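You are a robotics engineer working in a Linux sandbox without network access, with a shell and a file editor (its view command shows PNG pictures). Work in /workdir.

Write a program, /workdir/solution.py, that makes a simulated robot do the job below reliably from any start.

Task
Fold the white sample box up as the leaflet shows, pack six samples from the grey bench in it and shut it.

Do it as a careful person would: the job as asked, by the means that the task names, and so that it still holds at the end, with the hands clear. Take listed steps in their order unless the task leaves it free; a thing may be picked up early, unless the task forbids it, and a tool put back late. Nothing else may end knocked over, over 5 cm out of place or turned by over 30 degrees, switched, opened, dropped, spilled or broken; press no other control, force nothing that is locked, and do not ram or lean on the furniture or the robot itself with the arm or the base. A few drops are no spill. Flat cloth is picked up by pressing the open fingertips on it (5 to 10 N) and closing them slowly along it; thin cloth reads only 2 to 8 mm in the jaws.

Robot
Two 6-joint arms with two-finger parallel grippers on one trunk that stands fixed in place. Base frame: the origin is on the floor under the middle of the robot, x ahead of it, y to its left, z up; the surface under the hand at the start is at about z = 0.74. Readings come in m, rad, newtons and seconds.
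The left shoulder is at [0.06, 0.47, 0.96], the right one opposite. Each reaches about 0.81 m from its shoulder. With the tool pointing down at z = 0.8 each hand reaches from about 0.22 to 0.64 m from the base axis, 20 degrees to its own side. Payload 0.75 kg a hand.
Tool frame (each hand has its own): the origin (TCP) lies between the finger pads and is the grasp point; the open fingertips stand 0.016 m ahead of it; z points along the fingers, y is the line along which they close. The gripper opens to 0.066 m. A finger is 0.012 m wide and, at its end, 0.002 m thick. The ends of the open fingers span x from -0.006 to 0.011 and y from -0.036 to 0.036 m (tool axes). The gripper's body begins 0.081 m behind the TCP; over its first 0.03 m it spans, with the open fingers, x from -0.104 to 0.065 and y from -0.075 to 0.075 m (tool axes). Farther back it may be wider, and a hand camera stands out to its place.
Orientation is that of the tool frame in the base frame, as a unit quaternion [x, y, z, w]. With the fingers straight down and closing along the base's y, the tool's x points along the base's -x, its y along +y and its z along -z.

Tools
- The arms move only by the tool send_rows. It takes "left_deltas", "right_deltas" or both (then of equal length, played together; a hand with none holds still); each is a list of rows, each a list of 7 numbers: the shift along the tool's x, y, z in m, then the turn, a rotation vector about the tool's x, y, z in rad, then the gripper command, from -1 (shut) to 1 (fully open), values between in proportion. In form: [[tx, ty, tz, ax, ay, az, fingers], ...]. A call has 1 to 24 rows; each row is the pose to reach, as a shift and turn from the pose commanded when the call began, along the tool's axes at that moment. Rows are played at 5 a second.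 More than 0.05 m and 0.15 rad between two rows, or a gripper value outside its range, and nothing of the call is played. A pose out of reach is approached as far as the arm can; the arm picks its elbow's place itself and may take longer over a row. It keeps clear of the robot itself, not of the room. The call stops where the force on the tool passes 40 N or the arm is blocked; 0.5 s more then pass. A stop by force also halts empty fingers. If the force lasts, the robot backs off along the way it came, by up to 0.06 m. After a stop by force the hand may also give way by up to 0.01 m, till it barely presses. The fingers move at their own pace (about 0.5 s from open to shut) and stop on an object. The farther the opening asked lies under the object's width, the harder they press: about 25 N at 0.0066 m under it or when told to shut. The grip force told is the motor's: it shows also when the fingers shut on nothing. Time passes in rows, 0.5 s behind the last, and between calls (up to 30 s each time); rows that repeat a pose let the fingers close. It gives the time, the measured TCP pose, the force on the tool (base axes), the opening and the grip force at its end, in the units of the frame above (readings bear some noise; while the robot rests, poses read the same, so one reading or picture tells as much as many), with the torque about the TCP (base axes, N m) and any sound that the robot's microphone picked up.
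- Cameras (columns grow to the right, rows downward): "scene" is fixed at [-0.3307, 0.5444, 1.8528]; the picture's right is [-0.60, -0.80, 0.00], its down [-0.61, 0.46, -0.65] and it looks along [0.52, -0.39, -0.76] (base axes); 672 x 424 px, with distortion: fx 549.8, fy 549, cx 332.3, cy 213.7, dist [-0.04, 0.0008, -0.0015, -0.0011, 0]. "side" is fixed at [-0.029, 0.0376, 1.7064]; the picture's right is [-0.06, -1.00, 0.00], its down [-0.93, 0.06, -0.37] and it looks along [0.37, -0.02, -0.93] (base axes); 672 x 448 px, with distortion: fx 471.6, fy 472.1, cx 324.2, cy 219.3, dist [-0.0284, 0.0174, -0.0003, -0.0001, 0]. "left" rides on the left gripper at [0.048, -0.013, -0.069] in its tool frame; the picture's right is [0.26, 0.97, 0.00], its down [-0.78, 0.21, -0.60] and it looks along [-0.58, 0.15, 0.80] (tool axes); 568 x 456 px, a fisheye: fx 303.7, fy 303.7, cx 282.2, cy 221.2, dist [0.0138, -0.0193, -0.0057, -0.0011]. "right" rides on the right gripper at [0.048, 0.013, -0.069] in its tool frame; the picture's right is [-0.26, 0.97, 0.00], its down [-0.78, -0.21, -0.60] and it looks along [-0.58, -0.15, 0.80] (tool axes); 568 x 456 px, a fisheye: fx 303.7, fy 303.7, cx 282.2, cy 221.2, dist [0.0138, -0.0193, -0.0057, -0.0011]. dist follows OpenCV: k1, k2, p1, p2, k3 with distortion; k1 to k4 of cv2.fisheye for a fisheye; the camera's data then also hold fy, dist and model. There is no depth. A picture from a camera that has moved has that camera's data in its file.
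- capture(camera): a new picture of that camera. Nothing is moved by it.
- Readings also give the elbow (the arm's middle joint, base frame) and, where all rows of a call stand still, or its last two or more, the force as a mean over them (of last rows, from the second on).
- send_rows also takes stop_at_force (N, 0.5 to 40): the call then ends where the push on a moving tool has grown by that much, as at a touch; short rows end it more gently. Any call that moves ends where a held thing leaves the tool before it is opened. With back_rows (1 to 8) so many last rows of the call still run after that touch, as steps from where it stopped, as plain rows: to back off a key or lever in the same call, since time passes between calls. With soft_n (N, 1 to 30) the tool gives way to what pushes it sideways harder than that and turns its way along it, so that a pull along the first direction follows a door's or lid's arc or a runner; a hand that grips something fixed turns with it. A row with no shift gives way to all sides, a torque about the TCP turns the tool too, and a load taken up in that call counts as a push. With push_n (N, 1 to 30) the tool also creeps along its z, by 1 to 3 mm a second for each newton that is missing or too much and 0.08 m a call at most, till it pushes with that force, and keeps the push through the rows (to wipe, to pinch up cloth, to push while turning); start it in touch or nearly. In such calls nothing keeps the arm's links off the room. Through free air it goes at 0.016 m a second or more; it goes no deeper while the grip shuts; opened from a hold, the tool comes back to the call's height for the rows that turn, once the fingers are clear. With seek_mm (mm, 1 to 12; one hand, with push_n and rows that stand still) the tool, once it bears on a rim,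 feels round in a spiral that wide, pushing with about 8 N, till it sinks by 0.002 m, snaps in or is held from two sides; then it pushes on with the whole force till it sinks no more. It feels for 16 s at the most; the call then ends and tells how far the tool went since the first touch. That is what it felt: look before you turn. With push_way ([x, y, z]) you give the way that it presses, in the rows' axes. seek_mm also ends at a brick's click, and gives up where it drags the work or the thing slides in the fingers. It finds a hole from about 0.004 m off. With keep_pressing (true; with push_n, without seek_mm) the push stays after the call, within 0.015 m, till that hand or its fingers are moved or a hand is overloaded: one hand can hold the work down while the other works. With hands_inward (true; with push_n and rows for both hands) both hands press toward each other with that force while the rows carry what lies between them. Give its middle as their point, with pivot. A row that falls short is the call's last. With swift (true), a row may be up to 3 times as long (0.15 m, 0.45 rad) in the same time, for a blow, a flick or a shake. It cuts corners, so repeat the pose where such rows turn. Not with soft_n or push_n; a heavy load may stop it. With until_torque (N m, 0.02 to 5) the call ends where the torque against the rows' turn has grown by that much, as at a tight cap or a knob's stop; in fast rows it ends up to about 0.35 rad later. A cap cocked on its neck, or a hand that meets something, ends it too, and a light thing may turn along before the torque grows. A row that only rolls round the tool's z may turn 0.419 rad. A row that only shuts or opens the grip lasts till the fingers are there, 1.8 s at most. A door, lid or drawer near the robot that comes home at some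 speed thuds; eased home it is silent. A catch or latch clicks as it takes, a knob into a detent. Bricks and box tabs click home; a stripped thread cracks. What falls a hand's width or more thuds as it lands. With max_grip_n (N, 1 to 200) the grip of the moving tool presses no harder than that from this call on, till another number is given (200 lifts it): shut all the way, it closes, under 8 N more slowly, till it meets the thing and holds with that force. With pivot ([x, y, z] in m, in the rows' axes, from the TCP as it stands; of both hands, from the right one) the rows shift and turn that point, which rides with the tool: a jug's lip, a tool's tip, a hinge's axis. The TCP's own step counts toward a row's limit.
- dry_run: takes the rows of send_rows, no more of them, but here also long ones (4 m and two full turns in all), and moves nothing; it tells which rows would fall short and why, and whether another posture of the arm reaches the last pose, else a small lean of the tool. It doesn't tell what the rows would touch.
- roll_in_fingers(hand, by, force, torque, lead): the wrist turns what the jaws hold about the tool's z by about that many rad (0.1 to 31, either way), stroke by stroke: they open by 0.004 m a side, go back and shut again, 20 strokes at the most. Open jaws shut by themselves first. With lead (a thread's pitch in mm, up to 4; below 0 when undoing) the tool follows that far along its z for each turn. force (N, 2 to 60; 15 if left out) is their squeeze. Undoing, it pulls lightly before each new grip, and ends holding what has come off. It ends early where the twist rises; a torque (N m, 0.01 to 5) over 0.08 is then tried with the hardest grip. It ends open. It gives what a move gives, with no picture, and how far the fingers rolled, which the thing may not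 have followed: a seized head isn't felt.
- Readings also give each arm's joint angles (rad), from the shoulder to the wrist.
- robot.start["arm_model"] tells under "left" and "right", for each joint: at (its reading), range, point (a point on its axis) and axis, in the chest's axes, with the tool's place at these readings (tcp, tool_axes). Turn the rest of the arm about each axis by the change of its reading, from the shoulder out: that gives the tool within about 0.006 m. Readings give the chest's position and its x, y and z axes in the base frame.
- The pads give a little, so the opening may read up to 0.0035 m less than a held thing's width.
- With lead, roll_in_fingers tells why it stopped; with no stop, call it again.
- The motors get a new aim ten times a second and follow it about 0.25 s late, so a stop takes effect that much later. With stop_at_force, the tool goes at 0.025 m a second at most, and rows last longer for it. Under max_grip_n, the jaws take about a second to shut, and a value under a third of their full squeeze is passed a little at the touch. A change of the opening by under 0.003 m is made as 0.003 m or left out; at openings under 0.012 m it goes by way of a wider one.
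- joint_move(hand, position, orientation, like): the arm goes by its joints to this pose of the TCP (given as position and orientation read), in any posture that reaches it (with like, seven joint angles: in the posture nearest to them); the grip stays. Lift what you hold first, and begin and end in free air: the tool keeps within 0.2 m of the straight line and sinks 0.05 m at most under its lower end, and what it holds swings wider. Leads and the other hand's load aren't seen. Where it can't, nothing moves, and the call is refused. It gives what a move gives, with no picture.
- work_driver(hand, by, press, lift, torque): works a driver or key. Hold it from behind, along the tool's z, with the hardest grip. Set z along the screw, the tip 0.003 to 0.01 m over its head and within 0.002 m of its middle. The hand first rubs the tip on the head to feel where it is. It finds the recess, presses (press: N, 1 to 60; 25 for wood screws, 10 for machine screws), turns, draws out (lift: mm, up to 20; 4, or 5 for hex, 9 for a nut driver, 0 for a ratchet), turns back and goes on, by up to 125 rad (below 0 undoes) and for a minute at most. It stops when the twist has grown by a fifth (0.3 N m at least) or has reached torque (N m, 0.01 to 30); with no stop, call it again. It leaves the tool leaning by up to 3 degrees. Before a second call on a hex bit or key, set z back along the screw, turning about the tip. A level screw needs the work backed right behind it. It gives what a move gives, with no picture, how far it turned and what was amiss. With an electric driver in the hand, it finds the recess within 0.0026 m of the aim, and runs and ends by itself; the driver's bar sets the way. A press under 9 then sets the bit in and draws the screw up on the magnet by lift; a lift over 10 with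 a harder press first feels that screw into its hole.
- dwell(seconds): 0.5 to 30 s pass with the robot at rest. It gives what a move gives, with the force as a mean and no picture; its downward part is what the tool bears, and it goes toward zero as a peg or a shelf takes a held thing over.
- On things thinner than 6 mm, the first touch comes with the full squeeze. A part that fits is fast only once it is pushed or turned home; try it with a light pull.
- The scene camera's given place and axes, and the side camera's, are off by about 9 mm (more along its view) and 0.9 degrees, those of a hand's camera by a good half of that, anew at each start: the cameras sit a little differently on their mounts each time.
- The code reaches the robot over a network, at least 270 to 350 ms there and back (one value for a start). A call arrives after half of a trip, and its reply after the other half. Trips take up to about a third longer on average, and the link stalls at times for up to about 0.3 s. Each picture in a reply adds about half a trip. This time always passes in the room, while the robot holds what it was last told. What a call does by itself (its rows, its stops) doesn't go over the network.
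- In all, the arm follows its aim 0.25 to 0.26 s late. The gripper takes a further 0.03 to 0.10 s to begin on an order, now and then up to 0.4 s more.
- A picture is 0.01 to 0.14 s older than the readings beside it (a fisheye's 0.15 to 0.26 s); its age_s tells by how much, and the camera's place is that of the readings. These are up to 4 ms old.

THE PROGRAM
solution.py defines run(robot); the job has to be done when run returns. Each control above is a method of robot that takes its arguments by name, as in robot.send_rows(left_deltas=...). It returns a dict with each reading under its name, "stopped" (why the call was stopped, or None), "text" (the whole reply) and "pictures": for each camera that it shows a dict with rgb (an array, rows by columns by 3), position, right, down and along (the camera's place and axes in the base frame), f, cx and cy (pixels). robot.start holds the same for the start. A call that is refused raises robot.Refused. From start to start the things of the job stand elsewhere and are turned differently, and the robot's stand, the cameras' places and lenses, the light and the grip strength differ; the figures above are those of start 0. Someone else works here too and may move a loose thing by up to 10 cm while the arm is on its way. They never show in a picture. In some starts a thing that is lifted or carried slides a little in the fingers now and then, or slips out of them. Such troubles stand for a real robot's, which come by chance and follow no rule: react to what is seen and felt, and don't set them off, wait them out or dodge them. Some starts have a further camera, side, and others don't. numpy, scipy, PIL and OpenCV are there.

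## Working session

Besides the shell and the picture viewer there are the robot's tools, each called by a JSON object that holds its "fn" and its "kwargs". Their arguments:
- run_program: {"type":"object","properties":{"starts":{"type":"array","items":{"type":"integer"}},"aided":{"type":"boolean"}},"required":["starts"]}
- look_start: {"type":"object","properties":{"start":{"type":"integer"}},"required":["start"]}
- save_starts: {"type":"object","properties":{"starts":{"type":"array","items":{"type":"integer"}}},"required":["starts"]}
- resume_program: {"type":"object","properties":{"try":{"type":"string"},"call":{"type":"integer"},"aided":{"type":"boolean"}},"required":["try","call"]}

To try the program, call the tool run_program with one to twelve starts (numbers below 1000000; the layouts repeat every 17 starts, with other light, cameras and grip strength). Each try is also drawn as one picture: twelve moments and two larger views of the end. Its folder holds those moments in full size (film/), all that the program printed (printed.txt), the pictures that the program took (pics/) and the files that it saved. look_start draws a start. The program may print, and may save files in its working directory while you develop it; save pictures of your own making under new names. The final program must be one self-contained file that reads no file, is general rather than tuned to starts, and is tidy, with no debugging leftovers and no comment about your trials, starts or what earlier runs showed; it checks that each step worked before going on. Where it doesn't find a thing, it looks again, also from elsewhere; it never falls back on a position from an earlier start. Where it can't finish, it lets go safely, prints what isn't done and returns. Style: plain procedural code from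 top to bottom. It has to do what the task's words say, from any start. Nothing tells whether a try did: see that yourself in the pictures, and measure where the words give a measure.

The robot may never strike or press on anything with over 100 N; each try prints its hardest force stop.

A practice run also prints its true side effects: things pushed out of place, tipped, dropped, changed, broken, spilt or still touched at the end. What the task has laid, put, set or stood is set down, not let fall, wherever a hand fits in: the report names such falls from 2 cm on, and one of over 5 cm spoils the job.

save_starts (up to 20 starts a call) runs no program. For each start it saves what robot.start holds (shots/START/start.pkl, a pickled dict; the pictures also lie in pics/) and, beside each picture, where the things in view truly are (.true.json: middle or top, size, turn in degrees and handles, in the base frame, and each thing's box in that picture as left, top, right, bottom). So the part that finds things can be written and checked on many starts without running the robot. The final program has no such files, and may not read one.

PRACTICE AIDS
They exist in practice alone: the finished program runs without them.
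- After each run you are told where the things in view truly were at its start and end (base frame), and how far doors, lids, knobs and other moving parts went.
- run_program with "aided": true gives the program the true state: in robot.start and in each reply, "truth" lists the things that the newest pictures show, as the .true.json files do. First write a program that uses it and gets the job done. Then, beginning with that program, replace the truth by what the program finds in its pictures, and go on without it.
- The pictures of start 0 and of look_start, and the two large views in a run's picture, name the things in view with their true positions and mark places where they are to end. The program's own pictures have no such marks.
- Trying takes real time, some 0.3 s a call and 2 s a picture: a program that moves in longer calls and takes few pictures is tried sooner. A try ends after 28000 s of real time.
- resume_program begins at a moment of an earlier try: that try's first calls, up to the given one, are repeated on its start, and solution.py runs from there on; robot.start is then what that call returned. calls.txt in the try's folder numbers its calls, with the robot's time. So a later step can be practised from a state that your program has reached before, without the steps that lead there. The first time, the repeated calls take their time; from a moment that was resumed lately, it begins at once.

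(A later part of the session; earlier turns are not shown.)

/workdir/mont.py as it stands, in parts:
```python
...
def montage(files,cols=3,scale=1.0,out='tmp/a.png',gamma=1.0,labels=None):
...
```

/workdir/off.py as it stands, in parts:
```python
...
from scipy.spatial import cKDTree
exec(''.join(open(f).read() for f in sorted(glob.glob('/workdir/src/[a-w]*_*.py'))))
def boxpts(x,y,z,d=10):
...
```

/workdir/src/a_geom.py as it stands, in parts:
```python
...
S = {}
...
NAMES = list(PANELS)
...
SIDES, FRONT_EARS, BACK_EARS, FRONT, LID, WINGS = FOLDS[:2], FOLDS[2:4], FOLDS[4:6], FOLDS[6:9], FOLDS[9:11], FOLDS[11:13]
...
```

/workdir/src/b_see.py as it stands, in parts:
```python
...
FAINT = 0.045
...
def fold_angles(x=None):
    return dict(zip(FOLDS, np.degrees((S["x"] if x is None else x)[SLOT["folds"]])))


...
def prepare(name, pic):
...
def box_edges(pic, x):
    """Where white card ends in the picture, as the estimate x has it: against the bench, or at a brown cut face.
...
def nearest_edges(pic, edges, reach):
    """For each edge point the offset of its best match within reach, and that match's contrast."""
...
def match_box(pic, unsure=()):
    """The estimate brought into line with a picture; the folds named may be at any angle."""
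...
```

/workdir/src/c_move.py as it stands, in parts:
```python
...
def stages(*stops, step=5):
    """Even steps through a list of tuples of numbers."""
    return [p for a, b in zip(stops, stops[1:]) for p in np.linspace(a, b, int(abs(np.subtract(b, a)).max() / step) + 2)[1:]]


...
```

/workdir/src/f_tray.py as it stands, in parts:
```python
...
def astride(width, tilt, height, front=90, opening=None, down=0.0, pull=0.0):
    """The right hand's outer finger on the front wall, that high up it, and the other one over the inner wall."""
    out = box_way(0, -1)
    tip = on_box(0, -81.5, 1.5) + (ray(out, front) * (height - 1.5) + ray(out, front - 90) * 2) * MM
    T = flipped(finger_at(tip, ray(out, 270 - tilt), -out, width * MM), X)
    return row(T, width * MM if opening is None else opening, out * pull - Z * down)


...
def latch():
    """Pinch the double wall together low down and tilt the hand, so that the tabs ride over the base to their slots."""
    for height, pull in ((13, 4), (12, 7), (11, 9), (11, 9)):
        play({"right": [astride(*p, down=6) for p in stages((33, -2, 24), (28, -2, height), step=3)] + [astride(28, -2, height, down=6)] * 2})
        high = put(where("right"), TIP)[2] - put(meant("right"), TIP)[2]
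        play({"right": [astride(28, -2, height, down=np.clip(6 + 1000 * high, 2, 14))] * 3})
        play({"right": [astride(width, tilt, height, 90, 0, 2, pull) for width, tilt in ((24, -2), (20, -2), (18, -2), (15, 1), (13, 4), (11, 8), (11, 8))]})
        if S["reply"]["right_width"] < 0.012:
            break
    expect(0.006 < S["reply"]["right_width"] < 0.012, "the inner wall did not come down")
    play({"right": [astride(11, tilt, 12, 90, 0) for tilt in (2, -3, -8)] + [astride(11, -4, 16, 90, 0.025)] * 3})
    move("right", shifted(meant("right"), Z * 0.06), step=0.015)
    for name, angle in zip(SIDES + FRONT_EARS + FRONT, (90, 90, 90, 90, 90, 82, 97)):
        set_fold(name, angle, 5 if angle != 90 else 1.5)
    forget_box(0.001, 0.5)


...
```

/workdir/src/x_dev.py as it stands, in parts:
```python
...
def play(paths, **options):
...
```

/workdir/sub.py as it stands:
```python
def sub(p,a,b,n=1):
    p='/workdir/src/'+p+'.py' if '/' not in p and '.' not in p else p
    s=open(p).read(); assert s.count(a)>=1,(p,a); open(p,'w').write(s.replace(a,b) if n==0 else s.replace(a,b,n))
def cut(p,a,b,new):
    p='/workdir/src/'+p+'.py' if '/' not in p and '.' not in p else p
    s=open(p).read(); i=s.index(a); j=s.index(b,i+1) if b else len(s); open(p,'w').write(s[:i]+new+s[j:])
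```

```bash
cd /workdir
python3 - <<'EOF'
import sys; sys.path.insert(0,'/workdir')
from sub import *
cut('f_tray','''        play({"right": [astride(*p, down=6) for p in stages((33''','''        play({"right": [astride(width, tilt, height, 90, 0, 2''','''        play({"right": [astride(*p, down=5) for p in stages((33, -2, 24), (28, -2, height), step=3)] + [astride(28, -2, height, down=5)] * 2})
''')
EOF
cat > pv.py <<'EOF'
# offline perception helpers: load(run,start) -> list of picture records; setup(e) -> pic; draw(pic,x); sheet(ims,cols)
import glob,pickle,sys,time
exec(''.join(open(f).read() for f in sorted(glob.glob('/workdir/src/[a-w]*_*.py'))))
np.set_printoptions(precision=1,suppress=True,linewidth=200)
AB={n:''.join(w[0] for w in n.split()) for n in NAMES}
def load(run,start):
    L=pickle.load(open(f'/workdir/runs/{run:03d}_start{start}/log.pkl','rb'))
    for i,e in enumerate(L): e['id']=f'{run}:{start}:{i}'
    return L
def runs(lo=65,hi=999):
    out=[]
    for f in sorted(glob.glob('/workdir/runs/*_start*/log.pkl')):
        r,s=f.split('/')[-2].split('_start')
        if lo<=int(r)<=hi: out.append((int(r),int(s)))
    return out
def get(id):
    r,s,i=map(int,id.split(':')); return load(r,s)[i]
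def setup(e):
    S.update(x=e['x'].copy(),P=e['P'].astype(float),mount=e['mount'],q=dict(e['q']),reply=e['reply'],pins={})
    return prepare(e['pic']['camera'],dict(e['pic'],rgb=cv2.imdecode(e['png'],1)))
def draw(pic,x,label='',k=1,mask=False):
    im=cv2.resize((255*(pic['rgb'][...,::-1]/255.)**0.8).astype(np.uint8),None,fx=k,fy=k,interpolation=cv2.INTER_CUBIC)
    if x is not None:
      ed=box_edges(pic,x)
      if len(ed[0]):
        miss,c=nearest_edges(pic,ed,3)
        for p,m,cc,l in zip(ed[0],miss,c,ed[4]):
            col=((255,128,0) if l else (0,255,0)) if cc>FAINT and abs(m)<1.2 else ((255,0,255) if l else (0,0,255))
            cv2.circle(im,tuple(np.round(((p+.5)*k-.5)*16).astype(int)),20,col,-1,cv2.LINE_AA,4)
    cv2.putText(im,label,(3,14),0,0.5,(0,255,255),1)
    return im
def sheet(ims,cols,scale=1.0):
    from mont import montage
    montage(ims,cols,scale,out='/workdir/tmp/a.png',labels=['']*len(ims))
EOF
cat > tmp/l.py <<'EOF'
exec(open('/workdir/pv.py').read())
for r,s in runs():
    for e in load(r,s):
        if not e.get('look'): continue
        pic=setup(e); res=match_box(pic,e['unsure']); g=res['good']; f=fold_angles(res['x'])
        wrong={n:a for n,a in e['folds'].items() if abs(f[n]-a)>(4 if n in SIDES+LID+FRONT[:1] else 8)}
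        if (wrong or g.mean()<0.45) and not e['who'].startswith('run'): print(e['id'],e['pic']['camera'],e['who'],g.sum(),len(g),' '.join(f'{AB[n]}{f[n]:.0f}/{a:.0f}' for n,a in wrong.items()))
EOF
nproc; time python3 tmp/l.py
```

```text
2
65:14:55 left start_sides:18 160 192 ls99/37
65:7:34 left start_sides:18 151 171 ls98/36
65:7:37 left press_over:13 96 102 rs90/85
66:14:38 left start_sides:18 153 187 ls98/35
66:14:46 right sweep_ear:12 42 120 
66:2:35 right sweep_ear:12 31 79 
66:2:46 left pin:10 10 32 fw4/42 rfe78/86
66:7:33 left start_sides:18 156 180 ls99/38
66:7:36 left press_over:13 91 99 rs90/94
66:7:44 right sweep_ear:12 54 151 
66:7:62 left shift_box:12 89 127 wt-0/49
66:7:63 left pin:10 9 30 fw6/49 rfe75/87
66:8:30 left start_sides:18 147 161 ls98/37
66:8:38 right sweep_ear:12 38 121 
66:8:49 left pin:10 11 33 rfe76/86
66:8:50 right roll_front:14 59 97 fw5/40
66:8:56 left pin:10 22 36 iw1/17
66:8:57 right roll_front:14 41 93 fw41/52 wt44/56
67:13:37 left rub_up:17 26 127 ls2/7
67:13:38 left start_sides:9 113 148 ls8/13
67:13:41 left start_sides:18 149 182 ls101/38
67:13:44 left press_over:13 101 105 rs90/94
67:13:45 left fold_sides:7 149 186 ls87/94
67:13:51 right pin:10 22 69 
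67:13:52 left start_front:8 37 119 
67:13:61 left pin:10 6 28 fw11/52 rfe77/87
67:13:62 right roll_front:14 47 69 wt0/27
67:2:28 left start_sides:9 161 166 ls7/12
67:2:41 right pin:10 22 78 
67:2:86 right wings_in:7 17 128 
67:5:34 left start_sides:18 157 185 ls98/38
67:5:44 right pin:10 31 114 
67:5:72 right put_in:6 15 54 
67:5:75 right put_in:6 12 47 
67:9:37 left start_sides:18 141 179 ls100/35
67:9:47 right pin:10 28 75 
67:9:57 left pin:10 9 33 fw12/52
67:9:58 right roll_front:14 60 66 rfe78/87
67:9:65 right roll_front:14 69 82 fw51/46
68:9:0 right pin:10 23 74 
69:13:0 right pin:10 25 72 
69:13:1 left start_front:8 32 94 
69:13:2 left pin:10 39 47 ls86/90
real	2m27.970s
user	3m16.763s
sys	0m1.515s
```

```bash
cd /workdir && cat > tmp/v.py <<'EOF'
exec(open('/workdir/pv.py').read())
ims=[]
for id in sys.argv[3:]:
    e=get(id); pic=setup(e); res=match_box(pic,e.get('unsure',()))
    ims.append(draw(pic,res['x'],id+' '+e['who']))
sheet(ims,int(sys.argv[1]),float(sys.argv[2]))
EOF
python3 tmp/v.py 3 0.9 66:7:33 66:8:38 67:13:37 67:13:52 67:2:86 67:5:72
```

```text
(no output)
```

View /workdir/tmp/a.png

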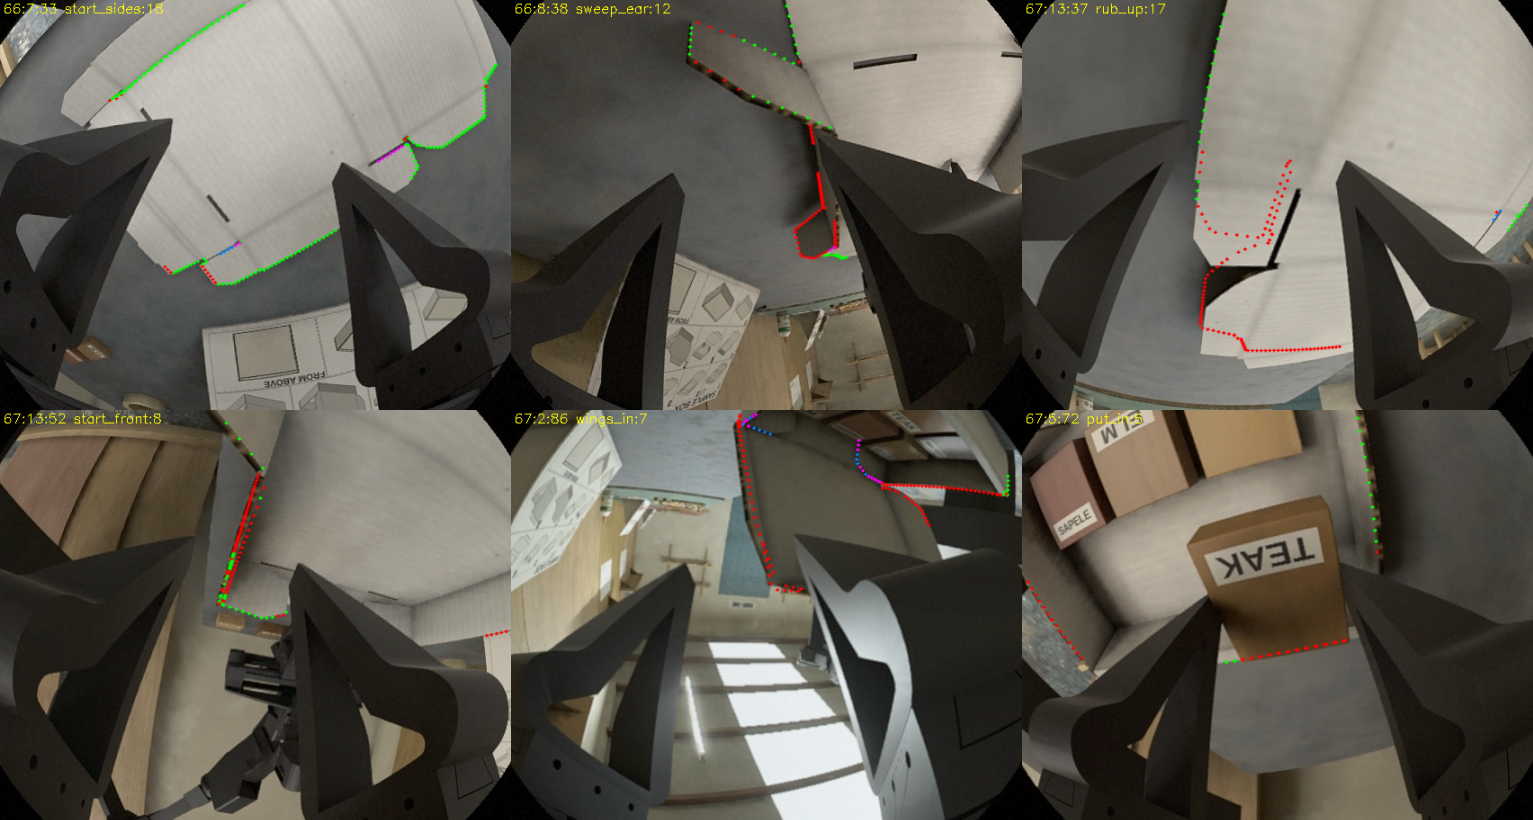

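```bash
cd /workdir; ls; wc -l src/*.py
```

```text
__pycache__
ba.py
build.sh
dev.py
errm.py
errm2.py
exp.py
exp_a.py
exp_trial.py
fing.py
flat.py
kin.py
lg.py
mont.py
mot0.py
off.py
old
ov.py
pics
pv.py
res.py
runs
shots
solution.py
src
start0
sub.py
t_cal.py
t_find.py
t_fric.py
t_kp.py
t_kp2.py
tmp
top.py
  236 src/a_geom.py
  263 src/b_see.py
   73 src/bb_find.py
  257 src/c_move.py
   91 src/d_look.py
  104 src/e_samples.py
  325 src/f_tray.py
  269 src/g_lid.py
   56 src/h_run.py
  209 src/x_dev.py
 1883 total
```

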